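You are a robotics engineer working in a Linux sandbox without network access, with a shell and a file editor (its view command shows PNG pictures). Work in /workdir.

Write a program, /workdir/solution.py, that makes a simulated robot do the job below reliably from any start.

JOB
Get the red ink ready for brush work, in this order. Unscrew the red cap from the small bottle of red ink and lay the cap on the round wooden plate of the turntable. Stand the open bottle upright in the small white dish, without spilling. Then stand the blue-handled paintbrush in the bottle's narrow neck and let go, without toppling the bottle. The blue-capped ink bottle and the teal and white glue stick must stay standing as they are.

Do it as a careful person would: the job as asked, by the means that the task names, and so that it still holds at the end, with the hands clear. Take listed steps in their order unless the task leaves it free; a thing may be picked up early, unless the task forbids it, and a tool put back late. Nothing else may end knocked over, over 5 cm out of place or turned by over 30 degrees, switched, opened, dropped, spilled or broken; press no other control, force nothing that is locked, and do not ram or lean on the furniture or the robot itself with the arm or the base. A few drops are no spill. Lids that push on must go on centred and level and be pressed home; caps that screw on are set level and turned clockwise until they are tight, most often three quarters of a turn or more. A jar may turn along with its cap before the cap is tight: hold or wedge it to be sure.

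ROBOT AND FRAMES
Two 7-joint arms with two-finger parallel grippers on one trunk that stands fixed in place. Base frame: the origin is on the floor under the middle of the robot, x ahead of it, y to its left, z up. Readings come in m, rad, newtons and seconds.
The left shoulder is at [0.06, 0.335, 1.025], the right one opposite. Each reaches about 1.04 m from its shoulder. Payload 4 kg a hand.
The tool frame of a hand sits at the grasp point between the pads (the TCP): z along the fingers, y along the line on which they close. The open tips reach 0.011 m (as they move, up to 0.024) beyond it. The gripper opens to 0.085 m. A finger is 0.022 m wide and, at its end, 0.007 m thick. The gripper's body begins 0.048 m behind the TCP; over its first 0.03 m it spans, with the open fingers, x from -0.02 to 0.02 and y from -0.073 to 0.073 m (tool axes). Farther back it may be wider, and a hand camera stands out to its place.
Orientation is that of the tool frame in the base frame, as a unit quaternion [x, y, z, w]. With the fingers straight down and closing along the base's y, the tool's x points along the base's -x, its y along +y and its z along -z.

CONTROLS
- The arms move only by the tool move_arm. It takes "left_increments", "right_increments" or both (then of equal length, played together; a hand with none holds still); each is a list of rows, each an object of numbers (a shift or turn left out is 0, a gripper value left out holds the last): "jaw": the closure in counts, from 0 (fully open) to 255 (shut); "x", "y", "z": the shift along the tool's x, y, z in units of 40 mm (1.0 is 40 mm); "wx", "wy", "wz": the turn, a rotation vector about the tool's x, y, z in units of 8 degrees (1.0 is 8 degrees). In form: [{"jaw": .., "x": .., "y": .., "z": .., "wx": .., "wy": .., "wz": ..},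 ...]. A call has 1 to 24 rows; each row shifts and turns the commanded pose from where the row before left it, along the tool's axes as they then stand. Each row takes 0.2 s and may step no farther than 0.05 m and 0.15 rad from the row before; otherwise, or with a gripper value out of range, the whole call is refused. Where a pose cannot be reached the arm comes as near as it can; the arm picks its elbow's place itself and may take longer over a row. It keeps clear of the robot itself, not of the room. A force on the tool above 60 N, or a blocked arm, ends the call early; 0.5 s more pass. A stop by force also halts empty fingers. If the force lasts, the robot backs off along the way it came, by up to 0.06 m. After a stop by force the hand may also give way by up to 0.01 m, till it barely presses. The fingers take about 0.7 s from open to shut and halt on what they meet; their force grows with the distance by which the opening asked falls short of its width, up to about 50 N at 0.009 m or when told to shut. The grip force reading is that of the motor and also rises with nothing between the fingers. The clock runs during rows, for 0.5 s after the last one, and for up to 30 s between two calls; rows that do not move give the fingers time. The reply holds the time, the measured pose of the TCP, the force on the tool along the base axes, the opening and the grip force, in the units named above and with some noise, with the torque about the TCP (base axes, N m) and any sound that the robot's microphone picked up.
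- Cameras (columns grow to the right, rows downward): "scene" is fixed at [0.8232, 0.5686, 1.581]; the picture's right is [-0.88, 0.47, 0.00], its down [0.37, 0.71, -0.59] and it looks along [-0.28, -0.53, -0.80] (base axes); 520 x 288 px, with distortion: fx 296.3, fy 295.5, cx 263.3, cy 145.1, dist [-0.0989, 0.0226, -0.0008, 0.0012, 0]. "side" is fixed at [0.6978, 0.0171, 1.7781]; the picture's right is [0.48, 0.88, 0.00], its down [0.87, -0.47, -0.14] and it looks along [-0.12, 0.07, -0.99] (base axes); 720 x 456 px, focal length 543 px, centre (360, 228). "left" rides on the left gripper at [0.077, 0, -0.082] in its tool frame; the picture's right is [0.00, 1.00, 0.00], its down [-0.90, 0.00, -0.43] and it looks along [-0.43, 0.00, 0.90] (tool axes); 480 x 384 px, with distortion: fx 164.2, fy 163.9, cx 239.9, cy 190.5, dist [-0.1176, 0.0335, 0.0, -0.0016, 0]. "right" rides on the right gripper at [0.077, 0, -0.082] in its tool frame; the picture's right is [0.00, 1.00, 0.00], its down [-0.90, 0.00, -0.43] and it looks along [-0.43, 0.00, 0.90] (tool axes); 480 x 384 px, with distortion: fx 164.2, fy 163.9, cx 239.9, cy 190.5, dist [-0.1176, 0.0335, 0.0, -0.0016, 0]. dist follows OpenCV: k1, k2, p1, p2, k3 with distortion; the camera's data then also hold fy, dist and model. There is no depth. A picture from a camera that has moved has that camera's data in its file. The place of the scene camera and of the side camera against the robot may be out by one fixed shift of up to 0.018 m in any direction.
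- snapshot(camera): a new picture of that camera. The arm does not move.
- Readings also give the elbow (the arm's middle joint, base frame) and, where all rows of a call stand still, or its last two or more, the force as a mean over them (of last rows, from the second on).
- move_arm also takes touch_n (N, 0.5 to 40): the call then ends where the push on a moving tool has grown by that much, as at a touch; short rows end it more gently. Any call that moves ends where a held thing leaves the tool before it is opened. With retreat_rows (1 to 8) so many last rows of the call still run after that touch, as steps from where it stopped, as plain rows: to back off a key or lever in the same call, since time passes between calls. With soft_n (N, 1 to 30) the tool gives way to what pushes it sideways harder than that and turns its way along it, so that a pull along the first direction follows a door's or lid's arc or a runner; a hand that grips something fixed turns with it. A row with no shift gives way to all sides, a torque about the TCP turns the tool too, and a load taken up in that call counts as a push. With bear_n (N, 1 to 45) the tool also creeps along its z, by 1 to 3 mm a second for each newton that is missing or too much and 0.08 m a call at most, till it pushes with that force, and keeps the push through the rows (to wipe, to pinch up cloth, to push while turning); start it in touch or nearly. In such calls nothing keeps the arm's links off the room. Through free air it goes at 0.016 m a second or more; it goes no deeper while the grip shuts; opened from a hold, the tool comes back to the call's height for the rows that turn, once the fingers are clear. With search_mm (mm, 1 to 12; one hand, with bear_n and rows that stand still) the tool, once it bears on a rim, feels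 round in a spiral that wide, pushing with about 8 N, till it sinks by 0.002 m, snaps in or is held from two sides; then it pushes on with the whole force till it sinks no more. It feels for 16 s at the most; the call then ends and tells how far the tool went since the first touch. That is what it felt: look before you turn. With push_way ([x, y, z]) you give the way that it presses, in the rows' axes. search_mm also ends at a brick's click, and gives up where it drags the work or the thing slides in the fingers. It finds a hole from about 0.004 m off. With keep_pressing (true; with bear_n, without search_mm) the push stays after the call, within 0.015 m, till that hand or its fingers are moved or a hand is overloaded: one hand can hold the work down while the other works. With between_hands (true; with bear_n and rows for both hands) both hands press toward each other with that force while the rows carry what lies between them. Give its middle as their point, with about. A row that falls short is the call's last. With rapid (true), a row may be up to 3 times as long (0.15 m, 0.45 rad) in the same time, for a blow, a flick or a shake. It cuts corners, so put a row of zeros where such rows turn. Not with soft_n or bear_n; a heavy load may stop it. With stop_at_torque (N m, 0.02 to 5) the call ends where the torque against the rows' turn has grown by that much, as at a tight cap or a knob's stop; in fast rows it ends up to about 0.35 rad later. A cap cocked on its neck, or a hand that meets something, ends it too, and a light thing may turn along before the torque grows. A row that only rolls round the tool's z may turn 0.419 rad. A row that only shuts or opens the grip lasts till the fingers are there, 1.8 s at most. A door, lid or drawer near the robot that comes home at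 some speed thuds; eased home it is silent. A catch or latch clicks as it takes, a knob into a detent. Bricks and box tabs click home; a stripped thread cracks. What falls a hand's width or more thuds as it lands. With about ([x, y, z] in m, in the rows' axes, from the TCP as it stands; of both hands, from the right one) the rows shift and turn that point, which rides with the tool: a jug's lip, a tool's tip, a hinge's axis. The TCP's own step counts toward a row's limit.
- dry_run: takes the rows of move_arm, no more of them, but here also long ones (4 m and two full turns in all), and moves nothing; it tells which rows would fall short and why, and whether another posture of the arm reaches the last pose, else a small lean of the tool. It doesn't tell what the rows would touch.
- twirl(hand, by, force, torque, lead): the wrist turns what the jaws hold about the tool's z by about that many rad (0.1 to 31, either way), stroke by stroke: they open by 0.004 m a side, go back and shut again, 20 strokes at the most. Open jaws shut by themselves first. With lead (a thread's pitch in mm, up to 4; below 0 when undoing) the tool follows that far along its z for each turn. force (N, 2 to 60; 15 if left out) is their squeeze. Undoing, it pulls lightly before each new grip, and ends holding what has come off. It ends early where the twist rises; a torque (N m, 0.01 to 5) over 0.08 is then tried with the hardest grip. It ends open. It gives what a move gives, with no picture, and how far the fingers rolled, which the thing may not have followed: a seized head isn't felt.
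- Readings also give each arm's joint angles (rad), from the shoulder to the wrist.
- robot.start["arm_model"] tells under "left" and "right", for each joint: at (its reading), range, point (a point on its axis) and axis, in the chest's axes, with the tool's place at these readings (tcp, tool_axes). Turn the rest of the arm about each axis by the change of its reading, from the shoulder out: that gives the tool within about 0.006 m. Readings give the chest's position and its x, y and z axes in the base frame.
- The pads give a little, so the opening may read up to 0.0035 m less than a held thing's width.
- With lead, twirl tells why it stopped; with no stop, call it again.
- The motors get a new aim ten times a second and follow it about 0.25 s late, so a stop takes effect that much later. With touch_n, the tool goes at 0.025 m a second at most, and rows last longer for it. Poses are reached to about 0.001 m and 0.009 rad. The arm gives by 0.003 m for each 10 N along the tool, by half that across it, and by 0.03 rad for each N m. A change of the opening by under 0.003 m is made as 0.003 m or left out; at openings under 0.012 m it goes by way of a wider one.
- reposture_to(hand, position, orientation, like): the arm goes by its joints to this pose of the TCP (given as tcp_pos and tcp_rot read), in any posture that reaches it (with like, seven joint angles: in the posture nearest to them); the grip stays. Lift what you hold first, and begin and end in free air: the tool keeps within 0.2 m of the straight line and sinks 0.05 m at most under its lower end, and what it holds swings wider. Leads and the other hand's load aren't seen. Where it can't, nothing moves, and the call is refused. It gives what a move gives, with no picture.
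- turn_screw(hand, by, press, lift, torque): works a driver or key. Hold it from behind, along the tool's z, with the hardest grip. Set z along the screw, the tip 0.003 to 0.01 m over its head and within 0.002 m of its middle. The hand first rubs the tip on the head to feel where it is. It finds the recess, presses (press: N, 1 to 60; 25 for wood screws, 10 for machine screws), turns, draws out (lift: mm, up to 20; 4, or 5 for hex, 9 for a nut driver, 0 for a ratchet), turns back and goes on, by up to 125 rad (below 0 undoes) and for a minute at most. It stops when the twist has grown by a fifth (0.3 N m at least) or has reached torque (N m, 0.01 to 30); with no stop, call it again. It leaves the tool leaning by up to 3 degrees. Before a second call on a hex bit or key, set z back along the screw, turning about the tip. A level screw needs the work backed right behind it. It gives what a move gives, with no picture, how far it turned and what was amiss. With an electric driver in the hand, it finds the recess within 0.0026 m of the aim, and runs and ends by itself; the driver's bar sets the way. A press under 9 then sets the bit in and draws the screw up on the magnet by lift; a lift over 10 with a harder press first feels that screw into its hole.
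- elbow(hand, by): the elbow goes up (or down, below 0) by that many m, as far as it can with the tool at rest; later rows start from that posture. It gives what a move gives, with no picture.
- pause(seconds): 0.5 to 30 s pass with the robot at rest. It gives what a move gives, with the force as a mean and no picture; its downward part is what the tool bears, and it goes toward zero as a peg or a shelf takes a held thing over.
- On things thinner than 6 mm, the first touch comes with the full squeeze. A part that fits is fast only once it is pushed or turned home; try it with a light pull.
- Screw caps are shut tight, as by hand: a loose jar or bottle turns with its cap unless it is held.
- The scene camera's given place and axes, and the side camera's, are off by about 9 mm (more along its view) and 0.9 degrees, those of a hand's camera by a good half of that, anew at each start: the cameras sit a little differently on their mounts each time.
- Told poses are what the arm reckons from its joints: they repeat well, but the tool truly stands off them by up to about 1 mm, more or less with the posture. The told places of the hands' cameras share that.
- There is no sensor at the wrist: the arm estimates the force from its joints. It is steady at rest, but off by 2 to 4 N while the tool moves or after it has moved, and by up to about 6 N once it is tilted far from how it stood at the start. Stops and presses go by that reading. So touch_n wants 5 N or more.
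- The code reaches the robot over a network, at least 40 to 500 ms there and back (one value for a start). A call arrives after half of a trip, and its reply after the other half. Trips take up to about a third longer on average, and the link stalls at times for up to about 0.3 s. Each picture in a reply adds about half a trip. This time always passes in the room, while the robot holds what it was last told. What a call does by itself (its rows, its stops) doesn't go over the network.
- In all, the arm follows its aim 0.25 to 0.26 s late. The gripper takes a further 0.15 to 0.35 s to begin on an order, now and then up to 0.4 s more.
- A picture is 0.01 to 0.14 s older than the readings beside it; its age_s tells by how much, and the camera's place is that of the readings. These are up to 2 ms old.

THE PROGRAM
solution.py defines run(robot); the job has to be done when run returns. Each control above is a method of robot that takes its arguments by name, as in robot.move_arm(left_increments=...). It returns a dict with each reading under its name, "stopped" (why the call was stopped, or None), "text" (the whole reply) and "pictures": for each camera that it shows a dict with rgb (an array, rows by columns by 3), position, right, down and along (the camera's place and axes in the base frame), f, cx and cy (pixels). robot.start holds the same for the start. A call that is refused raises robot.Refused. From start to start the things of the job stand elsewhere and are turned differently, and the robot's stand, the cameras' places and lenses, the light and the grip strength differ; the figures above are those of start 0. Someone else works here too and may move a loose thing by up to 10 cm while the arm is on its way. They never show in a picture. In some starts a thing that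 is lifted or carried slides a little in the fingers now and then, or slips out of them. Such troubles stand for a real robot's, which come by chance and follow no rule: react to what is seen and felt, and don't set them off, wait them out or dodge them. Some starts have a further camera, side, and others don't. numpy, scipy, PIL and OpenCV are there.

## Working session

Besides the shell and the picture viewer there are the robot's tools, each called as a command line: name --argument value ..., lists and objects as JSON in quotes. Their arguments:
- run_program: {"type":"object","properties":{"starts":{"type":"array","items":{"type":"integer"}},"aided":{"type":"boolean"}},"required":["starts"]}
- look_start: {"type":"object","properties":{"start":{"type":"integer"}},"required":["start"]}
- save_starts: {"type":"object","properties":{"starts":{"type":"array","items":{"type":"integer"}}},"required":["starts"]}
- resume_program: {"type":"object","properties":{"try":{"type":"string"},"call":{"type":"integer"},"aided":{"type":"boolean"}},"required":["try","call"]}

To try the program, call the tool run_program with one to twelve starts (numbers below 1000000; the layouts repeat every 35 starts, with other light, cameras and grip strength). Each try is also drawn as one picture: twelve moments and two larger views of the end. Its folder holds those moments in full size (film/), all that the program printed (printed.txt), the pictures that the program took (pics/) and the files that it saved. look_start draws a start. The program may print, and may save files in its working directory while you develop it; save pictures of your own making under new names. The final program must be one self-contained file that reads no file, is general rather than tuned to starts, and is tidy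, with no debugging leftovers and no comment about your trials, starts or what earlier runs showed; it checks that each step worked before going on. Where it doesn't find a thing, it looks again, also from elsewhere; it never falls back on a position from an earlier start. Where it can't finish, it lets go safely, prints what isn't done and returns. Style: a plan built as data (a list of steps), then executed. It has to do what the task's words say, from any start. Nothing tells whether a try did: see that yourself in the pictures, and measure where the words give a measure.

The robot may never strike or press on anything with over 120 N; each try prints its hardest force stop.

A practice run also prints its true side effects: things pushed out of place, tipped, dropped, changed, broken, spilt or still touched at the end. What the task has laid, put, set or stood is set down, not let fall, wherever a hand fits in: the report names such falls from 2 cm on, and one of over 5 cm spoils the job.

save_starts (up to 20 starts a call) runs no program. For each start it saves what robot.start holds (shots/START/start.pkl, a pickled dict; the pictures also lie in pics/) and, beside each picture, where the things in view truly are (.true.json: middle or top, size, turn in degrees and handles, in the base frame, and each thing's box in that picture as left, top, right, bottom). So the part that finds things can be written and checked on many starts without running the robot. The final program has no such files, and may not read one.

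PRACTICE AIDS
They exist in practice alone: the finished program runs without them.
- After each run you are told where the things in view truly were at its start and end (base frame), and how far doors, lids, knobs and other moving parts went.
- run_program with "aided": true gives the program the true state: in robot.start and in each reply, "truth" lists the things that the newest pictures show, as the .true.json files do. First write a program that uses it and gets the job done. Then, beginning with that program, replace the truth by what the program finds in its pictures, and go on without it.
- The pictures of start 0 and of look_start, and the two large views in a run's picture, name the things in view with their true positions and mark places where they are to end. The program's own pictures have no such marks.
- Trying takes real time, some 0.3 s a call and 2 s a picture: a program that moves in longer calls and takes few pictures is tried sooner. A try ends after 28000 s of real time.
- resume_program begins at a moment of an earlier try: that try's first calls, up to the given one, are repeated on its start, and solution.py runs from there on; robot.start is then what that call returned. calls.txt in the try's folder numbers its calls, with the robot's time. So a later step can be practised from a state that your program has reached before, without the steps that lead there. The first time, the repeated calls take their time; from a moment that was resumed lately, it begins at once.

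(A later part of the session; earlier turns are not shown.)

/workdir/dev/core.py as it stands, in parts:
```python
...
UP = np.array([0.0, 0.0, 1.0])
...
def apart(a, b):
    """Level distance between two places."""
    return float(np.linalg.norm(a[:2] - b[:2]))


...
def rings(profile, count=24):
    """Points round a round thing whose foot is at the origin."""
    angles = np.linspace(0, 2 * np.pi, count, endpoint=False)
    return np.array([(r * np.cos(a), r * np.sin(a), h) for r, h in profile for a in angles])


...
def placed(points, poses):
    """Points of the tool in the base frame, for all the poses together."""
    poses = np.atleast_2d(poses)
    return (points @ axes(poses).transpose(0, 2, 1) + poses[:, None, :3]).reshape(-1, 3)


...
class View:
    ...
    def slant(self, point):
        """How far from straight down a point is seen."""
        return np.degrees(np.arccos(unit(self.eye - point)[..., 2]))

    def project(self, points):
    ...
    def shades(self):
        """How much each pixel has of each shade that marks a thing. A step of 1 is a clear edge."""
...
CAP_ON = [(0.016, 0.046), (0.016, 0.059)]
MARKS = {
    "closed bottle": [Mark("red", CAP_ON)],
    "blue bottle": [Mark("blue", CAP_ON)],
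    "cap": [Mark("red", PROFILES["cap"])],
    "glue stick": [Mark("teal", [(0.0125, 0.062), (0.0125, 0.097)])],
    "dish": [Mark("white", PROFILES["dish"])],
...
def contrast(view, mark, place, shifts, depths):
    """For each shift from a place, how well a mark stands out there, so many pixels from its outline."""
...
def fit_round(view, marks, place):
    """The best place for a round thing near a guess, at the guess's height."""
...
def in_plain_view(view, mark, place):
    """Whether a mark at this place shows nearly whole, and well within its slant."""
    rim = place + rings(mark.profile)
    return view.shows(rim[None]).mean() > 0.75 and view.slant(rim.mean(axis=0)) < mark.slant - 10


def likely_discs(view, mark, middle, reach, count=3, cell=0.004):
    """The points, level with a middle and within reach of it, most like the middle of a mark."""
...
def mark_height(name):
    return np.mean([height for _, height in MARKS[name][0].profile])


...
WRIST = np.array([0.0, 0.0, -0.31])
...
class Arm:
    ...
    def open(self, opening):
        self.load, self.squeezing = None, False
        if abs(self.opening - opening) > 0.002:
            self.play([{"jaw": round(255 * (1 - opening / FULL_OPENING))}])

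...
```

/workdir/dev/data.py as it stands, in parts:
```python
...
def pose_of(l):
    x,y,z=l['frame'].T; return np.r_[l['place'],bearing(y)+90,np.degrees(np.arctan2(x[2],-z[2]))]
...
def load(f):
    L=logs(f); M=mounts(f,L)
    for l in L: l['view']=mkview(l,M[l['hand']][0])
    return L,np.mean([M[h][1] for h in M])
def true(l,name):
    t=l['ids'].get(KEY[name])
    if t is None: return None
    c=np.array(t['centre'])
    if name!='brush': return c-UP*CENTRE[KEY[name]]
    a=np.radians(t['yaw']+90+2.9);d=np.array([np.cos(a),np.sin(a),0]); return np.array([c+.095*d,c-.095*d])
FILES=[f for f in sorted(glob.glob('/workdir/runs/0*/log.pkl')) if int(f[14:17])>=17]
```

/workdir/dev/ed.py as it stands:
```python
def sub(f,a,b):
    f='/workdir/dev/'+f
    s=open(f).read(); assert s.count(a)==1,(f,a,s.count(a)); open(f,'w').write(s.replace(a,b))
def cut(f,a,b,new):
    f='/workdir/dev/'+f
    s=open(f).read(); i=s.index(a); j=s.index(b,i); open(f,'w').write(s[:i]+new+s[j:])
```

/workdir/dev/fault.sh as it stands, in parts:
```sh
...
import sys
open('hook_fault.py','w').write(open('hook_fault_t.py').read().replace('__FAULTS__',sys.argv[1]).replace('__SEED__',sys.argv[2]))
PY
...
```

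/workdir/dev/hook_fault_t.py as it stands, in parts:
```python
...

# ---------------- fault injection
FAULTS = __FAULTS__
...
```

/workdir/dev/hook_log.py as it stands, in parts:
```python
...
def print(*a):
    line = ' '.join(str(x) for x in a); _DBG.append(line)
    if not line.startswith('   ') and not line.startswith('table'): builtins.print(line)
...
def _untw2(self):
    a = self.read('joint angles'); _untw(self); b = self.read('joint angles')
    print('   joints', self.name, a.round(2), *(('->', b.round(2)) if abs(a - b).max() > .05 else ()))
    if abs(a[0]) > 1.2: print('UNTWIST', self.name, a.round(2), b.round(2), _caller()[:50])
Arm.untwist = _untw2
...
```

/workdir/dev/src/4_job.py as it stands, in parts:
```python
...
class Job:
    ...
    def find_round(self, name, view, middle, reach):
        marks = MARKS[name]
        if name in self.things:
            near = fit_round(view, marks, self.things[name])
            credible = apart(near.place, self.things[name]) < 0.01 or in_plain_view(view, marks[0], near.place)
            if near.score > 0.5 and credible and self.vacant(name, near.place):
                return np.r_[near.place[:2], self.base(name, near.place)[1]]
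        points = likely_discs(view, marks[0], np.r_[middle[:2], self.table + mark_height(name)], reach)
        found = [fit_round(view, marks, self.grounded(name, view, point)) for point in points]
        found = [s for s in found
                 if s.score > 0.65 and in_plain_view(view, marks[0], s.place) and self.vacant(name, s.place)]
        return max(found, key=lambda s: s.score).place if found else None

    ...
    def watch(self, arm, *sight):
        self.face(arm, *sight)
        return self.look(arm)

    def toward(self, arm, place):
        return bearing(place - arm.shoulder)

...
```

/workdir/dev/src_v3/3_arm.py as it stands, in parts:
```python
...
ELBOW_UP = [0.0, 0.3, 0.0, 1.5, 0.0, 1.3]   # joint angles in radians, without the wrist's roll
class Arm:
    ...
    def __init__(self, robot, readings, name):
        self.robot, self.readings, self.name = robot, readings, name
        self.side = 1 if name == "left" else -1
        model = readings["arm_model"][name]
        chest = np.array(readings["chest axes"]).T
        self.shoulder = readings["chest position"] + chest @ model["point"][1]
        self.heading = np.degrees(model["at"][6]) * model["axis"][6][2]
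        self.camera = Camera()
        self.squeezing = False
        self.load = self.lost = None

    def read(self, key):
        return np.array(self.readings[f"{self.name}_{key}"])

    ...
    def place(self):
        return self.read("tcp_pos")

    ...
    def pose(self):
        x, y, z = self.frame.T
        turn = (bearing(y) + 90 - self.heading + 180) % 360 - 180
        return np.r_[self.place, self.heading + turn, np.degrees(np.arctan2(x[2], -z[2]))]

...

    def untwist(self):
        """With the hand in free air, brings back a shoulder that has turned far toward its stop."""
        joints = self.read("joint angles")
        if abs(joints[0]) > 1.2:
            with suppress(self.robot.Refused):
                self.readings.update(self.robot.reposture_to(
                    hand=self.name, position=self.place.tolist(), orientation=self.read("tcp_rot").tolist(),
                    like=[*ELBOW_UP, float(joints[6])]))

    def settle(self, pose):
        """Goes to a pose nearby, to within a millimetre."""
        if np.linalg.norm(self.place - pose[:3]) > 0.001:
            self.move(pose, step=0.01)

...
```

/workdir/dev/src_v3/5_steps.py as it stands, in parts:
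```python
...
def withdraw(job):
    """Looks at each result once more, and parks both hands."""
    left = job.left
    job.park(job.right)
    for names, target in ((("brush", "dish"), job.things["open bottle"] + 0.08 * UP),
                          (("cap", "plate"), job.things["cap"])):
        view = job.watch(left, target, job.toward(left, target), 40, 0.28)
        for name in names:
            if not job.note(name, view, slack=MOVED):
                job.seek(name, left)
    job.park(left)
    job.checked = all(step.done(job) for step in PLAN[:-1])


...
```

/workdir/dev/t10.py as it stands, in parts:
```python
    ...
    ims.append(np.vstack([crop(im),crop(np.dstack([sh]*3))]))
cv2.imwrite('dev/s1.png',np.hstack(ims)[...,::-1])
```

run_program --starts '[70,71,72,73,74,75,76,77,78,79,80,81]' --aided true

```text
start 70: the program ran to its end; ended at 352 s after 215 calls; force stops 0; side effects: none; picture: runs/027_start70/film.png
truly, at the start (base frame, m): ink bottle middle [0.72, -0.05, 0.778], turned -90.0 degrees; turntable top [0.65, 0.33, 0.795], turned -90.0 degrees; mixing dish middle [0.69, 0.041, 0.765], turned 109.0 degrees; ink brush middle [0.67, -0.26, 0.755], turned -90.0 degrees; ink bottle middle [0.76, -0.16, 0.778], turned -90.0 degrees; glue stick middle [0.775, 0.354, 0.798], turned -82.0 degrees; turntable plate middle [0.65, 0.33, 0.788], turned to -0.0 degrees (shut 0.0, open 360.0); model turntable middle [0.65, 0.33, 0.765], turned -90.0 degrees; ink bottle cap middle [0.76, -0.16, 0.803], turned -90.0 degrees; ink bottle cap middle [0.72, -0.05, 0.803], turned -90.0 degrees
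truly, at the end (base frame, m): ink bottle middle [0.681, 0.094, 0.785], turned -89.0 degrees; turntable top [0.65, 0.33, 0.795], turned -90.0 degrees; mixing dish middle [0.68, 0.096, 0.765], turned 108.0 degrees; ink brush middle [0.697, 0.104, 0.849], turned -132.0 degrees; ink bottle middle [0.76, -0.16, 0.778], turned -90.0 degrees; glue stick middle [0.775, 0.354, 0.798], turned -82.0 degrees; ink bottle cap middle [0.648, 0.331, 0.801], turned -48.0 degrees; turntable plate middle [0.65, 0.33, 0.788], turned to 0.0 degrees (shut 0.0, open 360.0); ink bottle cap middle [0.76, -0.16, 0.803], turned -90.0 degrees
truly, parts that move: turntable plate turns from 0 (shut) to 360 (open) degrees: -0 at the start, -0 to -0 on the way, 0 at the end
The job is done.

start 71: the program ran to its end; ended at 342 s after 223 calls; force stops 0; side effects: none; picture: runs/027_start71/film.png
truly, at the start (base frame, m): ink bottle middle [0.67, 0.0, 0.778], turned -90.0 degrees; turntable top [0.6, 0.38, 0.795], turned -90.0 degrees; mixing dish middle [0.589, 0.183, 0.765], turned -71.0 degrees; ink brush middle [0.62, -0.21, 0.755], turned -90.0 degrees; ink bottle middle [0.71, -0.11, 0.778], turned -90.0 degrees; glue stick middle [0.731, 0.101, 0.798], turned 166.0 degrees; turntable plate middle [0.6, 0.38, 0.788], turned to -0.0 degrees (shut 0.0, open 360.0); ink bottle cap middle [0.71, -0.11, 0.803], turned -90.0 degrees; model turntable middle [0.6, 0.38, 0.765], turned -90.0 degrees; ink bottle cap middle [0.67, 0.0, 0.803], turned -90.0 degrees
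truly, at the end (base frame, m): ink bottle middle [0.59, 0.183, 0.785], turned -87.0 degrees; turntable top [0.6, 0.38, 0.795], turned -90.0 degrees; mixing dish middle [0.589, 0.183, 0.765], turned -71.0 degrees; ink brush middle [0.605, 0.193, 0.849], turned -180.0 degrees; ink bottle middle [0.71, -0.11, 0.778], turned -90.0 degrees; glue stick middle [0.731, 0.101, 0.798], turned 166.0 degrees; ink bottle cap middle [0.6, 0.379, 0.801], turned -36.0 degrees; turntable plate middle [0.6, 0.38, 0.788], turned to -0.0 degrees (shut 0.0, open 360.0); light box switch middle [0.809, -0.634, 0.775], turned to -10.0 degrees (shut -10.0, open 10.0); ink bottle cap middle [0.71, -0.11, 0.803], turned -90.0 degrees
truly, parts that move: turntable plate turns from 0 (shut) to 360 (open) degrees: -0 at the start, -0 to -0 on the way, -0 at the end; light box switch turns from -10 (shut) to 10 (open) degrees: -10 at the start, -10 to -10 on the way, -10 at the end
UNTWIST left [ 2.39 -0.81  1.45  1.61  0.8   1.63  2.21] [-0.19  0.3  -0.44  1.58  0.13  1.29  2.88] survey<attempt
The job is done.

start 72: the program ran to its end; ended at 305 s after 210 calls; force stops 0; side effects: none; picture: runs/027_start72/film.png
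truly, at the start (base frame, m): ink bottle middle [0.72, -0.05, 0.778], turned -90.0 degrees; turntable top [0.65, 0.33, 0.795], turned -90.0 degrees; mixing dish middle [0.609, 0.096, 0.765], turned -23.0 degrees; ink brush middle [0.67, -0.26, 0.755], turned -90.0 degrees; ink bottle middle [0.76, -0.16, 0.778], turned -90.0 degrees; glue stick middle [0.741, 0.182, 0.798], turned -121.0 degrees; turntable plate middle [0.65, 0.33, 0.788], turned to -0.0 degrees (shut 0.0, open 360.0); ink bottle cap middle [0.72, -0.05, 0.803], turned -90.0 degrees
truly, at the end (base frame, m): ink bottle middle [0.611, 0.094, 0.785], turned -94.0 degrees; turntable top [0.65, 0.33, 0.795], turned -91.0 degrees; mixing dish middle [0.609, 0.096, 0.765], turned -23.0 degrees; ink brush middle [0.626, 0.104, 0.849], turned -177.0 degrees; ink bottle middle [0.76, -0.16, 0.778], turned -90.0 degrees; glue stick middle [0.741, 0.182, 0.798], turned -121.0 degrees; ink bottle cap middle [0.653, 0.333, 0.801], turned -32.0 degrees; turntable plate middle [0.65, 0.33, 0.788], turned to -0.8 degrees (shut 0.0, open 360.0); ink bottle cap middle [0.76, -0.16, 0.803], turned -90.0 degrees
truly, parts that move: turntable plate turns from 0 (shut) to 360 (open) degrees: -0 at the start, -0.8 to -0 on the way, -0.8 at the end
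The job is done.

start 73: the program ran to its end; ended at 370 s after 252 calls; force stops 0; side effects: none; picture: runs/027_start73/film.png
truly, at the start (base frame, m): ink bottle middle [0.72, -0.05, 0.778], turned -90.0 degrees; turntable top [0.65, 0.33, 0.795], turned -90.0 degrees; mixing dish middle [0.708, 0.051, 0.765], turned -104.0 degrees; ink brush middle [0.67, -0.26, 0.755], turned -90.0 degrees; ink bottle middle [0.76, -0.16, 0.778], turned -90.0 degrees; glue stick middle [0.637, 0.158, 0.798], turned 125.0 degrees; ink bottle cap middle [0.72, -0.05, 0.803], turned -90.0 degrees; ink bottle cap middle [0.76, -0.16, 0.803], turned -90.0 degrees; turntable plate middle [0.65, 0.33, 0.788], turned to -0.0 degrees (shut 0.0, open 360.0); model turntable middle [0.65, 0.33, 0.765], turned -90.0 degrees
truly, at the end (base frame, m): ink bottle middle [0.709, 0.048, 0.785], turned -93.0 degrees; turntable top [0.65, 0.33, 0.795], turned -90.0 degrees; mixing dish middle [0.708, 0.051, 0.765], turned -104.0 degrees; ink brush middle [0.725, 0.057, 0.849], turned 51.0 degrees; ink bottle middle [0.76, -0.16, 0.778], turned -90.0 degrees; glue stick middle [0.637, 0.158, 0.798], turned 125.0 degrees; ink bottle cap middle [0.653, 0.333, 0.801], turned -105.0 degrees; turntable plate middle [0.65, 0.33, 0.788], turned to 0.0 degrees (shut 0.0, open 360.0); ink bottle cap middle [0.76, -0.16, 0.803], turned -90.0 degrees
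truly, parts that move: turntable plate turns from 0 (shut) to 360 (open) degrees: -0 at the start, -0 to -0 on the way, 0 at the end
While trying to stand the brush in the bottle's neck: the brush slipped out of the right hand.
While trying to take up the brush: the brush slipped out of the right hand.
UNTWIST left [-1.26  0.62 -1.52  1.79 -2.34 -1.05  2.69] [ 0.72  0.42  1.43  1.84 -0.73  1.04  0.96] park<withdraw<attempt
The job is done.

start 74: the program ran to its end; ended at 394 s after 219 calls; force stops 0; side effects: none; picture: runs/027_start74/film.png
truly, at the start (base frame, m): ink bottle middle [0.77, -0.05, 0.778], turned -90.0 degrees; turntable top [0.7, 0.33, 0.795], turned -90.0 degrees; mixing dish middle [0.822, 0.066, 0.765], turned -8.0 degrees; ink brush middle [0.72, -0.26, 0.755], turned -90.0 degrees; ink bottle middle [0.81, -0.16, 0.778], turned -90.0 degrees; glue stick middle [0.759, 0.159, 0.798], turned -8.0 degrees; turntable plate middle [0.7, 0.33, 0.788], turned to -0.0 degrees (shut 0.0, open 360.0); model turntable middle [0.7, 0.33, 0.765], turned -90.0 degrees; ink bottle cap middle [0.81, -0.16, 0.803], turned -90.0 degrees; ink bottle cap middle [0.77, -0.05, 0.803], turned -90.0 degrees
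truly, at the end (base frame, m): ink bottle middle [0.823, 0.064, 0.785], turned -61.0 degrees; turntable top [0.7, 0.33, 0.795], turned -90.0 degrees; mixing dish middle [0.822, 0.066, 0.765], turned -8.0 degrees; ink brush middle [0.84, 0.07, 0.849], turned 172.0 degrees; ink bottle middle [0.81, -0.16, 0.778], turned -90.0 degrees; glue stick middle [0.759, 0.159, 0.798], turned -8.0 degrees; ink bottle cap middle [0.701, 0.332, 0.801], turned -31.0 degrees; turntable plate middle [0.7, 0.33, 0.788], turned to 0.0 degrees (shut 0.0, open 360.0)
truly, parts that move: turntable plate turns from 0 (shut) to 360 (open) degrees: -0 at the start, -0 to -0 on the way, 0 at the end
The job is done.

start 75: the program ran to its end; ended at 300 s after 208 calls; force stops 0; side effects: none; picture: runs/027_start75/film.png
truly, at the start (base frame, m): ink bottle middle [0.77, -0.05, 0.778], turned -90.0 degrees; turntable top [0.7, 0.33, 0.795], turned -90.0 degrees; mixing dish middle [0.784, 0.047, 0.765], turned 98.0 degrees; ink brush middle [0.72, -0.26, 0.755], turned -90.0 degrees; ink bottle middle [0.81, -0.16, 0.778], turned -90.0 degrees; glue stick middle [0.67, 0.059, 0.798], turned 176.0 degrees
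truly, at the end (base frame, m): ink bottle middle [0.786, 0.047, 0.785], turned -64.0 degrees; turntable top [0.7, 0.33, 0.795], turned -90.0 degrees; mixing dish middle [0.784, 0.047, 0.765], turned 98.0 degrees; ink brush middle [0.801, 0.058, 0.849], turned -171.0 degrees; ink bottle middle [0.81, -0.16, 0.778], turned -90.0 degrees; glue stick middle [0.67, 0.059, 0.798], turned 176.0 degrees; ink bottle cap middle [0.7, 0.33, 0.801], turned -14.0 degrees; turntable plate middle [0.7, 0.33, 0.788], turned to 0.0 degrees (shut 0.0, open 360.0); model turntable middle [0.7, 0.33, 0.765], turned -90.0 degrees
truly, parts that move: turntable plate turns from 0 (shut) to 360 (open) degrees: -0 at the start, -0 to -0 on the way, 0 at the end
The job is done.

start 76: the program ran to its end; ended at 331 s after 209 calls; force stops 0; side effects: none; picture: runs/027_start76/film.png
truly, at the start (base frame, m): ink bottle middle [0.72, -0.05, 0.778], turned -90.0 degrees; turntable top [0.65, 0.33, 0.795], turned -90.0 degrees; mixing dish middle [0.707, 0.051, 0.765], turned -109.0 degrees; ink brush middle [0.67, -0.26, 0.755], turned -90.0 degrees; ink bottle middle [0.76, -0.16, 0.778], turned -90.0 degrees; glue stick middle [0.587, 0.193, 0.798], turned 127.0 degrees; turntable plate middle [0.65, 0.33, 0.788], turned to -0.0 degrees (shut 0.0, open 360.0); ink bottle cap middle [0.72, -0.05, 0.803], turned -90.0 degrees
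truly, at the end (base frame, m): ink bottle middle [0.707, 0.049, 0.785], turned -92.0 degrees; turntable top [0.65, 0.33, 0.795], turned -91.0 degrees; mixing dish middle [0.707, 0.051, 0.765], turned -109.0 degrees; ink brush middle [0.724, 0.058, 0.849], turned -176.0 degrees; ink bottle middle [0.76, -0.16, 0.778], turned -90.0 degrees; glue stick middle [0.587, 0.193, 0.798], turned 127.0 degrees; ink bottle cap middle [0.651, 0.332, 0.801], turned -42.0 degrees; turntable plate middle [0.65, 0.33, 0.788], turned to -0.8 degrees (shut 0.0, open 360.0); ink bottle cap middle [0.76, -0.16, 0.803], turned -90.0 degrees
truly, parts that move: turntable plate turns from 0 (shut) to 360 (open) degrees: -0 at the start, -0.8 to -0 on the way, -0.8 at the end
The job is done.

start 77: the program ran to its end; ended at 351 s after 247 calls; force stops 0; side effects: none; picture: runs/027_start77/film.png
truly, at the start (base frame, m): ink bottle middle [0.72, 0.0, 0.778], turned -90.0 degrees; turntable top [0.65, 0.38, 0.795], turned -90.0 degrees; mixing dish middle [0.768, 0.209, 0.765], turned 161.0 degrees; ink brush middle [0.67, -0.21, 0.755], turned -90.0 degrees; ink bottle middle [0.76, -0.11, 0.778], turned -90.0 degrees; glue stick middle [0.65, 0.1, 0.798], turned -107.0 degrees; turntable plate middle [0.65, 0.38, 0.788], turned to -0.0 degrees (shut 0.0, open 360.0); model turntable middle [0.65, 0.38, 0.765], turned -90.0 degrees; ink bottle cap middle [0.76, -0.11, 0.803], turned -90.0 degrees; ink bottle cap middle [0.72, 0.0, 0.803], turned -90.0 degrees
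truly, at the end (base frame, m): ink bottle middle [0.768, 0.207, 0.785], turned -73.0 degrees; turntable top [0.65, 0.38, 0.795], turned -90.0 degrees; mixing dish middle [0.768, 0.209, 0.765], turned 161.0 degrees; ink brush middle [0.782, 0.219, 0.849], turned -173.0 degrees; ink bottle middle [0.76, -0.11, 0.778], turned -90.0 degrees; glue stick middle [0.65, 0.1, 0.798], turned -107.0 degrees; ink bottle cap middle [0.649, 0.38, 0.801], turned -8.0 degrees; turntable plate middle [0.65, 0.38, 0.788], turned to -0.0 degrees (shut 0.0, open 360.0)
truly, parts that move: turntable plate turns from 0 (shut) to 360 (open) degrees: -0 at the start, -0 to -0 on the way, -0 at the end
While trying to take up the brush: the brush slipped out of the right hand.
UNTWIST left [-1.25  0.76 -1.68  1.78 -2.19 -1.2   2.56] [ 0.72  0.43  1.44  1.83 -0.73  1.06  0.96] park<withdraw<attempt
The job is done.

start 78: the program ran to its end; ended at 298 s after 207 calls; force stops 0; side effects: none; picture: runs/027_start78/film.png
truly, at the start (base frame, m): ink bottle middle [0.72, -0.1, 0.778], turned -90.0 degrees; turntable top [0.65, 0.28, 0.795], turned -90.0 degrees; mixing dish middle [0.656, 0.061, 0.765], turned -58.0 degrees; ink brush middle [0.67, -0.31, 0.755], turned -90.0 degrees; ink bottle middle [0.76, -0.21, 0.778], turned -90.0 degrees; glue stick middle [0.758, 0.078, 0.798], turned -97.0 degrees; ink bottle cap middle [0.72, -0.1, 0.803], turned -90.0 degrees; ink bottle cap middle [0.76, -0.21, 0.803], turned -90.0 degrees; turntable plate middle [0.65, 0.28, 0.788], turned to -0.0 degrees (shut 0.0, open 360.0); model turntable middle [0.65, 0.28, 0.765], turned -90.0 degrees
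truly, at the end (base frame, m): ink bottle middle [0.657, 0.061, 0.785], turned -91.0 degrees; turntable top [0.65, 0.28, 0.795], turned -90.0 degrees; mixing dish middle [0.656, 0.061, 0.765], turned -58.0 degrees; ink brush middle [0.672, 0.072, 0.849], turned 177.0 degrees; ink bottle middle [0.76, -0.21, 0.778], turned -90.0 degrees; glue stick middle [0.758, 0.078, 0.798], turned -97.0 degrees; ink bottle cap middle [0.651, 0.281, 0.801], turned -106.0 degrees; turntable plate middle [0.65, 0.28, 0.788], turned to -0.2 degrees (shut 0.0, open 360.0); ink bottle cap middle [0.76, -0.21, 0.803], turned -90.0 degrees
truly, parts that move: turntable plate turns from 0 (shut) to 360 (open) degrees: -0 at the start, -0.2 to -0 on the way, -0.2 at the end
UNTWIST left [-1.26  0.57 -1.46  1.78 -2.41 -1.01  2.74] [ 0.73  0.42  1.44  1.84 -0.74  1.05  0.96] park<withdraw<attempt
The job is done.

start 79: the program ran to its end; ended at 350 s after 221 calls; force stops 0; side effects: none; picture: runs/027_start79/film.png
truly, at the start (base frame, m): ink bottle middle [0.72, -0.05, 0.778], turned -90.0 degrees; turntable top [0.65, 0.33, 0.795], turned -90.0 degrees; mixing dish middle [0.754, 0.132, 0.765], turned -138.0 degrees; ink brush middle [0.67, -0.26, 0.755], turned -90.0 degrees; ink bottle middle [0.76, -0.16, 0.778], turned -90.0 degrees; glue stick middle [0.772, 0.259, 0.798], turned 136.0 degrees; ink bottle cap middle [0.76, -0.16, 0.803], turned -90.0 degrees; ink bottle cap middle [0.72, -0.05, 0.803], turned -90.0 degrees; turntable plate middle [0.65, 0.33, 0.788], turned to -0.0 degrees (shut 0.0, open 360.0); model turntable middle [0.65, 0.33, 0.765], turned -90.0 degrees
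truly, at the end (base frame, m): ink bottle middle [0.757, 0.131, 0.785], turned -86.0 degrees; turntable top [0.65, 0.33, 0.795], turned -90.0 degrees; mixing dish middle [0.754, 0.132, 0.765], turned -138.0 degrees; ink brush middle [0.772, 0.141, 0.849], turned -170.0 degrees; ink bottle middle [0.76, -0.16, 0.778], turned -90.0 degrees; glue stick middle [0.772, 0.259, 0.798], turned 136.0 degrees; ink bottle cap middle [0.649, 0.337, 0.801], turned -32.0 degrees; turntable plate middle [0.65, 0.33, 0.788], turned to 0.4 degrees (shut 0.0, open 360.0); ink bottle cap middle [0.76, -0.16, 0.803], turned -90.0 degrees
truly, parts that move: turntable plate turns from 0 (shut) to 360 (open) degrees: -0 at the start, -0 to 0.4 on the way, 0.4 at the end
UNTWIST left [-1.25  0.79 -1.7   1.79 -2.16 -1.21  2.54] [ 0.72  0.41  1.44  1.85 -0.74  1.05  0.97] park<withdraw<attempt
The job is done.

start 80: the program ran to its end; ended at 369 s after 219 calls; force stops 0; side effects: none; picture: runs/027_start80/film.png
truly, at the start (base frame, m): ink bottle middle [0.72, 0.0, 0.778], turned -90.0 degrees; turntable top [0.65, 0.38, 0.795], turned -90.0 degrees; mixing dish middle [0.634, -0.003, 0.765], turned 6.0 degrees; ink brush middle [0.67, -0.21, 0.755], turned -90.0 degrees; ink bottle middle [0.76, -0.11, 0.778], turned -90.0 degrees; glue stick middle [0.656, 0.152, 0.798], turned 51.0 degrees; ink bottle cap middle [0.72, 0.0, 0.803], turned -90.0 degrees; ink bottle cap middle [0.76, -0.11, 0.803], turned -90.0 degrees; turntable plate middle [0.65, 0.38, 0.788], turned to -0.0 degrees (shut 0.0, open 360.0)
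truly, at the end (base frame, m): ink bottle middle [0.633, -0.004, 0.785], turned -96.0 degrees; turntable top [0.65, 0.38, 0.795], turned -92.0 degrees; mixing dish middle [0.634, -0.003, 0.765], turned 6.0 degrees; ink brush middle [0.649, 0.004, 0.849], turned -167.0 degrees; ink bottle middle [0.76, -0.11, 0.778], turned -90.0 degrees; glue stick middle [0.656, 0.152, 0.798], turned 51.0 degrees; ink bottle cap middle [0.651, 0.381, 0.801], turned -107.0 degrees; turntable plate middle [0.65, 0.38, 0.788], turned to -2.4 degrees (shut 0.0, open 360.0)
truly, parts that move: turntable plate turns from 0 (shut) to 360 (open) degrees: -0 at the start, -2.4 to -0 on the way, -2.4 at the end
UNTWIST left [-1.25  0.58 -1.46  1.78 -2.42 -1.01  2.74] [ 0.72  0.43  1.44  1.84 -0.74  1.06  0.96] park<withdraw<attempt
The job is done.

start 81: the program ran to its end; ended at 308 s after 207 calls; force stops 0; side effects: none; picture: runs/027_start81/film.png
truly, at the start (base frame, m): ink bottle middle [0.67, -0.05, 0.778], turned -90.0 degrees; turntable top [0.6, 0.33, 0.795], turned -90.0 degrees; mixing dish middle [0.601, 0.036, 0.765], turned 80.0 degrees; ink brush middle [0.62, -0.26, 0.755], turned -90.0 degrees; ink bottle middle [0.71, -0.16, 0.778], turned -90.0 degrees; glue stick middle [0.502, 0.14, 0.798], turned -94.0 degrees; turntable plate middle [0.6, 0.33, 0.788], turned to -0.0 degrees (shut 0.0, open 360.0); ink bottle cap middle [0.67, -0.05, 0.803], turned -90.0 degrees; model turntable middle [0.6, 0.33, 0.765], turned -90.0 degrees; ink bottle cap middle [0.71, -0.16, 0.803], turned -90.0 degrees
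truly, at the end (base frame, m): ink bottle middle [0.603, 0.034, 0.785], turned -98.0 degrees; turntable top [0.6, 0.33, 0.795], turned -90.0 degrees; mixing dish middle [0.601, 0.036, 0.765], turned 80.0 degrees; ink brush middle [0.619, 0.043, 0.849], turned -174.0 degrees; ink bottle middle [0.71, -0.16, 0.778], turned -90.0 degrees; glue stick middle [0.502, 0.14, 0.798], turned -94.0 degrees; ink bottle cap middle [0.601, 0.331, 0.801], turned -46.0 degrees; turntable plate middle [0.6, 0.33, 0.788], turned to -0.0 degrees (shut 0.0, open 360.0); ink bottle cap middle [0.71, -0.16, 0.803], turned -90.0 degrees
truly, parts that move: turntable plate turns from 0 (shut) to 360 (open) degrees: -0 at the start, -0 to -0 on the way, -0 at the end
The job is done.
```

```bash
cd /workdir; cat > dev/t11.py <<'E'
import sys; sys.path.insert(0,'dev')
from data import *
for s in (73,77,78,79,80,72,76,81):
    L=pickle.load(open(f'runs/027_start{s}/log.pkl','rb'))
    print(s,[ (l['who'][:12],pose_of(l).round(2).tolist(), round(float(np.linalg.norm(placed(WRIST[None],pose_of(l))-[.06,.335,1.025])),2)) for l in L[-3:]])
E
python3 dev/t11.py; grep -h joints runs/027_start{72,78}/debug.txt | cut -c1-100 | awk '{k=$2; if(last[k]!=$0)print; last[k]=$0}'; grep -h BAD runs/027*/debug.txt | grep -v "brush seen" | cut -c1-150; grep -h located runs/027*/debug.txt | cut -c1-200
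```

```text
73 [('stand_brush<', [0.64, 0.17, 0.91, -60.08, 50.09], 0.47), ('watch<withdr', [0.58, 0.15, 0.94, -38.81, 49.81], 0.35), ('watch<withdr', [0.53, 0.33, 0.95, -0.53, 30.13], 0.37)]
77 [('stand_brush<', [0.7, 0.33, 0.92, -60.11, 49.78], 0.56), ('watch<withdr', [0.6, 0.24, 0.94, -10.16, 50.17], 0.33), ('watch<withdr', [0.53, 0.37, 0.95, 4.09, 30.17], 0.37)]
78 [('stand_brush<', [0.59, 0.18, 0.92, -60.15, 50.05], 0.42), ('watch<withdr', [0.52, 0.12, 0.97, -24.76, 39.95], 0.36), ('watch<withdr', [0.53, 0.29, 0.95, -5.32, 30.06], 0.37)]
79 [('stand_brush<', [0.68, 0.25, 0.91, -59.93, 49.93], 0.53), ('watch<withdr', [0.6, 0.18, 0.94, -16.19, 49.88], 0.34), ('watch<withdr', [0.53, 0.33, 0.95, 0.0, 29.91], 0.37)]
80 [('stand_brush<', [0.56, 0.12, 0.91, -60.02, 49.91], 0.39), ('watch<withdr', [0.51, 0.07, 0.97, -30.81, 40.0], 0.37), ('watch<withdr', [0.53, 0.37, 0.95, 4.58, 29.79], 0.37)]
72 [('stand_brush<', [0.54, 0.22, 0.92, -60.06, 49.96], 0.38), ('watch<withdr', [0.51, 0.23, 0.94, -53.5, 49.71], 0.34), ('watch<withdr', [0.53, 0.33, 0.95, -0.7, 29.66], 0.37)]
76 [('stand_brush<', [0.64, 0.17, 0.92, -59.93, 49.93], 0.47), ('watch<withdr', [0.58, 0.15, 0.94, -38.54, 49.92], 0.35), ('watch<withdr', [0.53, 0.33, 0.95, -0.56, 29.91], 0.37)]
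81 [('stand_brush<', [0.53, 0.16, 0.91, -59.92, 50.06], 0.36), ('watch<withdr', [0.52, 0.18, 0.94, -58.87, 50.03], 0.36), ('watch<withdr', [0.47, 0.33, 0.98, -0.69, 30.27], 0.34)]
   joints left [-0.09  0.22 -0.59  1.43  0.12  1.53  2.64]
   joints right [ 0.02  0.29 -0.6   1.33  0.16  1.57  2.54]
   joints right [ 0.26  0.18  0.67  1.81 -0.32  0.88  0.56]
   joints left [ 0.07  0.18  0.45  1.82 -0.27  0.85  0.52]
   joints right [ 0.25  0.18  0.67  1.81 -0.32  0.88  0.56]
   joints left [ 0.06  0.18  0.44  1.82 -0.27  0.85  0.51]
   joints right [ 0.61  0.3   1.2   1.83 -0.56  0.95  0.79]
   joints left [-0.22  0.17  0.1   1.82 -0.17  0.82  0.42]
   joints right [-0.14  0.18  0.22  1.82 -0.21  0.84  0.45]
   joints left [ 0.2   0.19  0.6   1.83 -0.3   0.84  0.54]
   joints left [-0.04  0.22 -0.52  1.54  0.11  1.41  2.66]
   joints right [-0.47  0.56 -1.19  1.39  0.51  1.53  2.46]
   joints right [-0.13  0.17  0.21  1.81 -0.19  0.85  0.44]
   joints left [ 0.09  0.18  0.48  1.82 -0.28  0.85  0.52]
   joints right [-0.13  0.17  0.21  1.8  -0.19  0.85  0.44]
   joints left [ 0.07  0.18  0.45  1.82 -0.26  0.84  0.51]
   joints right [-0.3   0.18  0.02  1.81 -0.15  0.83  0.4 ]
   joints left [-0.21  0.18  0.12  1.81 -0.17  0.83  0.42]
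   joints right [ 0.27  0.19  0.7   1.84 -0.35  0.85  0.59]
   joints left [-1.26  0.57 -1.46  1.78 -2.41 -1.01  2.74] -> [ 0.73  0.42  1.44  1.84 -0.74  1.05  
   note 20 refresh<stays<as_planned<close_in<take<pick_up<sta blue bottle seen upd err [-20.3  22.8  -1.8] BAD
   note 20 refresh<stays<as_planned<close_in<take<pick_up<sta blue bottle seen upd err [-22.2  24.7   2. ] BAD
   located table 0.7492 {'closed bottle': [-1.2, -0.7], 'blue bottle': [-1.5, -0.5], 'dish': [-0.8, -0.7], 'glue stick': [-1.4, -1.0], 'plate': [-2.0, -0.8], 'brush': [-3.9, -0.9]}
   located table 0.7496 {'closed bottle': [0.3, 0.6], 'blue bottle': [0.7, -0.1], 'dish': [1.0, -0.1], 'glue stick': [-0.4, 0.2], 'plate': [2.4, -4.7], 'brush': [-2.7, -0.3]}
   located table 0.7506 {'closed bottle': [-1.0, -0.9], 'blue bottle': [-1.6, -0.2], 'dish': [-0.0, 0.6], 'glue stick': [-1.6, -1.2], 'plate': [-0.4, -0.4], 'brush': [-3.2, -0.9]}
   located table 0.7482 {'closed bottle': [0.0, -1.5], 'blue bottle': [-0.7, -1.6], 'dish': [0.7, -1.1], 'glue stick': [0.5, -0.9], 'plate': [-1.8, -1.2], 'brush': [-2.7, -1.5]}
   located table 0.7491 {'closed bottle': [0.3, -0.3], 'blue bottle': [-1.8, 0.3], 'dish': [-0.9, 0.7], 'glue stick': [-0.4, 0.1], 'plate': [2.3, 0.0], 'brush': [-2.6, 0.9]}
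   located table 0.7479 {'closed bottle': [-0.4, -0.8], 'blue bottle': [-1.4, -1.5], 'dish': [-0.6, 0.4], 'glue stick': [-1.1, 0.4], 'plate': [0.7, -0.5], 'brush': [-2.5, -1.0]}
   located table 0.7520 {'closed bottle': [-1.4, 0.4], 'blue bottle': [-1.8, 1.1], 'dish': [-1.4, -0.2], 'glue stick': [0.4, -0.8], 'plate': [-0.4, -1.5], 'brush': [-3.3, 1.2]}
   located table 0.7513 {'closed bottle': [-1.5, -0.8], 'blue bottle': [-1.2, -0.8], 'dish': [-1.2, -1.7], 'glue stick': [-1.3, -1.0], 'brush': [-2.8, -0.6]}
   located table 0.7502 {'closed bottle': [-0.0, 0.1], 'blue bottle': [-0.9, 0.2], 'dish': [0.2, 0.1], 'glue stick': [0.1, -0.4], 'plate': [-0.7, 0.8], 'brush': [-1.9, 0.5]}
   located table 0.7500 {'closed bottle': [-0.9, -2.0], 'blue bottle': [-2.4, -0.8], 'dish': [-1.7, -0.7], 'glue stick': [-1.2, -1.7], 'plate': [0.9, -3.1], 'brush': [-3.0, -1.0]}
   located table 0.7496 {'closed bottle': [-0.3, 0.6], 'blue bottle': [-0.7, 0.5], 'dish': [0.4, 0.7], 'glue stick': [0.1, 0.1], 'brush': [-1.8, 0.7]}
   located table 0.7485 {'closed bottle': [-0.5, -0.7], 'blue bottle': [-1.3, 0.0], 'dish': [0.2, -0.3], 'glue stick': [0.4, -0.1], 'plate': [-0.6, -1.2], 'brush': [2.8, -1.2]}
```

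View /workdir/runs/027_start78/film.png

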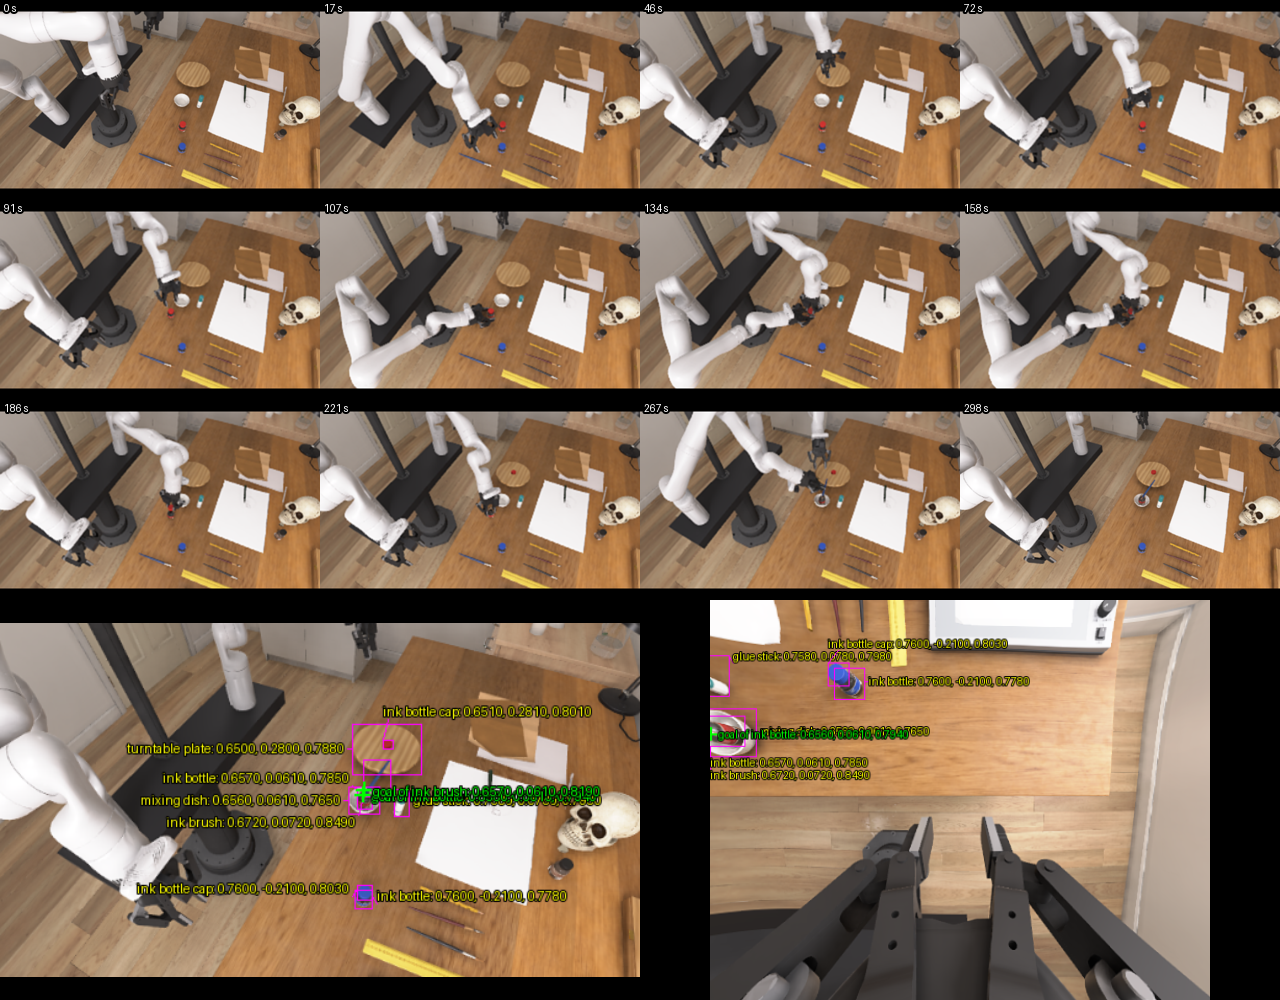

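```bash
cd /workdir; grep -H "blue bottle" runs/027*/debug.txt | grep note | cut -c1-190; cat > dev/t12.py <<'E'
import sys,re; sys.path.insert(0,'dev')
from data import *
ims=[]
for f in sorted(glob.glob('runs/027*/debug.txt')):
    for line in open(f):
        if 'blue bottle' in line and 'BAD' in line:
            n=int(line.split()[1]); L,t=load(f.replace('debug.txt','log.pkl')); l=L[n]; v=l['view']; b=l['things']['blue bottle']
            im=cv2.resize(np.ascontiguousarray(v.rgb),None,fx=4,fy=4,interpolation=cv2.INTER_CUBIC)
            sh=cv2.resize((v.shades['blue']*200+55*v.clear).astype(np.uint8),None,fx=4,fy=4)
            for p in v.project(b+rings(CAP_ON))*4+1.5: cv2.circle(im,tuple(p.astype(int)),1,(0,255,0),-1)
            x,y=(v.project(b+.04*UP)*4).astype(int); r=200; x=min(max(x,r),1920-r); y=min(max(y,r),1536-r)
            ims.append(np.hstack([im[y-r:y+r,x-r:x+r],np.dstack([sh]*3)[y-r:y+r,x-r:x+r]]))
            s=fit_round(v,MARKS['blue bottle'],b); print(f,n,v.slant(b+.059*UP),s.score,s.place-b, contrast(v,MARKS['blue bottle'][0],b,np.zeros((1,3)),(2,3)))
cv2.imwrite('dev/s1.png',np.vstack(ims)[...,::-1])
E
python3 dev/t12.py
```

```text
runs/027_start73/debug.txt:   note 20 refresh<stays<as_planned<close_in<take<pick_up<sta blue bottle seen upd err [-20.3  22.8  -1.8] BAD
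runs/027_start73/debug.txt:   note 25 refresh<seek<regroup<attempt blue bottle seen upd err [ 0.1  1.2 -1.8] 
runs/027_start76/debug.txt:   note 20 refresh<stays<as_planned<close_in<take<pick_up<sta blue bottle seen upd err [-22.2  24.7   2. ] BAD
runs/027_start73/debug.txt 20 53.83323192605359 0.16765256722768146 [-0.0012  0.0012  0.    ] [0.0833]
runs/027_start76/debug.txt 20 53.59444761781778 0.3125 [-0.0016  0.0004  0.    ] [0.125]
```

View /workdir/dev/s1.png

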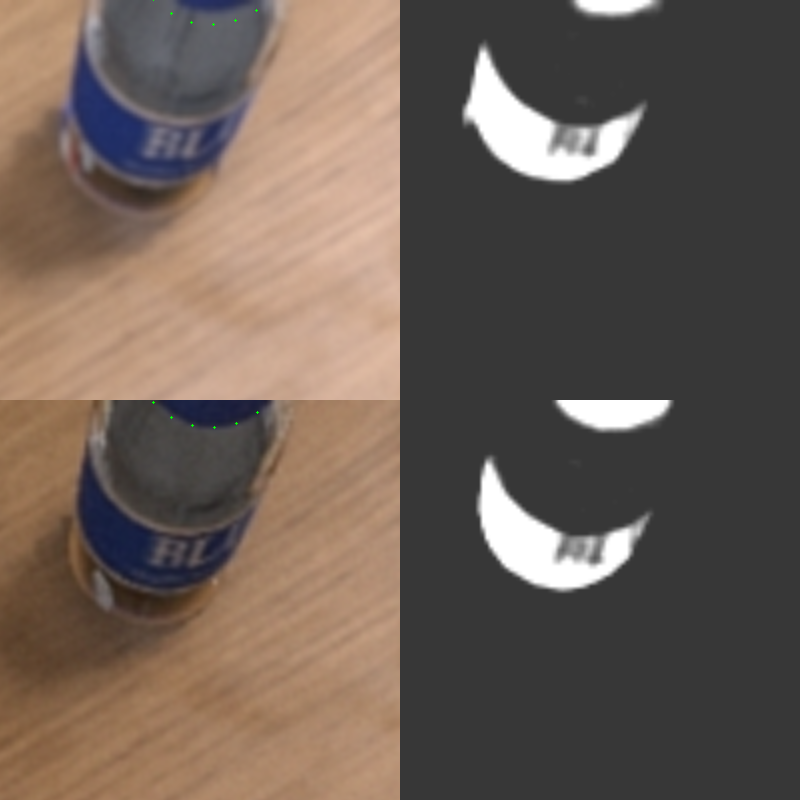

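```bash
cd /workdir; cat > dev/e17.py <<'E'
import sys,re; sys.path.insert(0,'dev')
from data import *
T={'blue bottle':[],'closed bottle':[]};F={'blue bottle':[],'closed bottle':[]}
for f in [f for f in FILES if int(f[14:17]) in (22,23,26,27)]:
    L,t=load(f)
    for n,l in enumerate(L):
        v=l['view']
        for name in T:
            if name not in l['things'] or (l['load'] and l['load'][0]==name): continue
            b=true(l,name); b=l['things'][name] if b is None else np.r_[b[:2],l['table']]
            m=MARKS[name]
            if in_plain_view(v,m[0],b): T[name].append((round(fit_round(v,m,b).score,2),f[14:-8],n))
            for p in likely_discs(v,m[0],b+mark_height(name)*UP,.16):
                s=fit_round(v,m,p-mark_height(name)*UP)
                if apart(s.place,b)>.012 and in_plain_view(v,m[0],s.place): F[name].append((round(s.score,2),f[14:-8],n,round(apart(s.place,b),3)))
for k in T: print(k,len(T[k]),sorted(T[k])[:8],'\n false',sorted(F[k])[::-1][:8])
E
time timeout 570 python3 dev/e17.py
```

```text
blue bottle 189 [(0.99, '022_start46', 25), (0.99, '023_start59', 11), (0.99, '026_start67', 23), (0.99, '026_start68', 11), (0.99, '027_start77', 27), (1.0, '022_start45', 10), (1.0, '022_start45', 12), (1.0, '022_start45', 13)] 
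 false [(0.71, '027_start73', 20, 0.03), (0.69, '022_start53', 20, 0.03), (0.67, '027_start76', 20, 0.033), (0.67, '023_start56', 23, 0.03), (0.65, '022_start49', 19, 0.032), (0.61, '027_start72', 20, 0.031), (0.57, '022_start52', 19, 0.033), (0.56, '026_start32', 25, 0.035)]
closed bottle 169 [(0.84, '022_start54', 13), (0.86, '022_start53', 11), (0.86, '022_start54', 10), (0.87, '022_start46', 10), (0.87, '022_start54', 11), (0.87, '022_start55', 10), (0.87, '022_start55', 11), (0.87, '022_start55', 13)] 
 false [(0.52, '027_start74', 14, 0.028), (0.52, '026_start68', 14, 0.029), (0.51, '026_start32', 17, 0.031), (0.51, '023_start58', 16, 0.03), (0.51, '022_start46', 14, 0.03), (0.5, '027_start72', 14, 0.028), (0.49, '022_start49', 14, 0.029), (0.48, '027_start71', 11, 0.022)]
real	3m34.388s
user	3m48.770s
sys	0m2.857s
```

```bash
cd /workdir/dev; python3 - <<'E'
from ed import *
V='src/2_vision.py'; J='src/4_job.py'; S='src/5_steps.py'; A='src/3_arm.py'
sub(J,'''        found = [s for s in found
                 if s.score > 0.65 and''','''        least = 0.85 if name == "blue bottle" else 0.65     # its label looks much like its cap
        found = [s for s in found
                 if s.score > least and''')
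sub(A,'''        self.heading = np.degrees(model["at"][6]) * model["axis"][6][2]
''','''        self.roll_sense = np.sign(model["axis"][6][2])
        self.heading = np.degrees(model["at"][6]) * self.roll_sense
''')
cut(A,'    def untwist(self):','    def settle','''    def untwist(self):
        """With the hand in free air, brings back a shoulder that has turned far round or a flipped wrist."""
        joints = self.read("joint angles")
        if abs(joints[0]) > 1.2 or joints[5] < 0:
            roll = float(np.clip(np.radians(self.pose[3]) * self.roll_sense, -3, 3))
            with suppress(self.robot.Refused):
                self.readings.update(self.robot.reposture_to(
                    hand=self.name, position=self.place.tolist(), orientation=self.read("tcp_rot").tolist(),
                    like=[*ELBOW_UP, roll]))

''')
cut(S,'    for names, target in ((("brush", "dish")','        for name in names:','''    for names, target, turn, slant in ((("brush", "dish"), job.things["open bottle"] + 0.08 * UP, -35, 35),
                                       (("cap", "plate"), job.things["cap"], 0, 10)):
        view = job.watch(left, target, job.toward(left, target) + turn, slant, 0.28)
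''')
sub('hook_log.py',"if abs(a[0]) > 1.2:","if abs(a[0]) > 1.2 or a[5] < 0:")
s=open('hook_fault_t.py').read(); i=s.index('# ---------------- fault injection')
open('hook_fault_t.py','w').write(open('hook_log.py').read()+'\n\n'+s[i:])
E
./build.sh log
```

```text
(no output)
```

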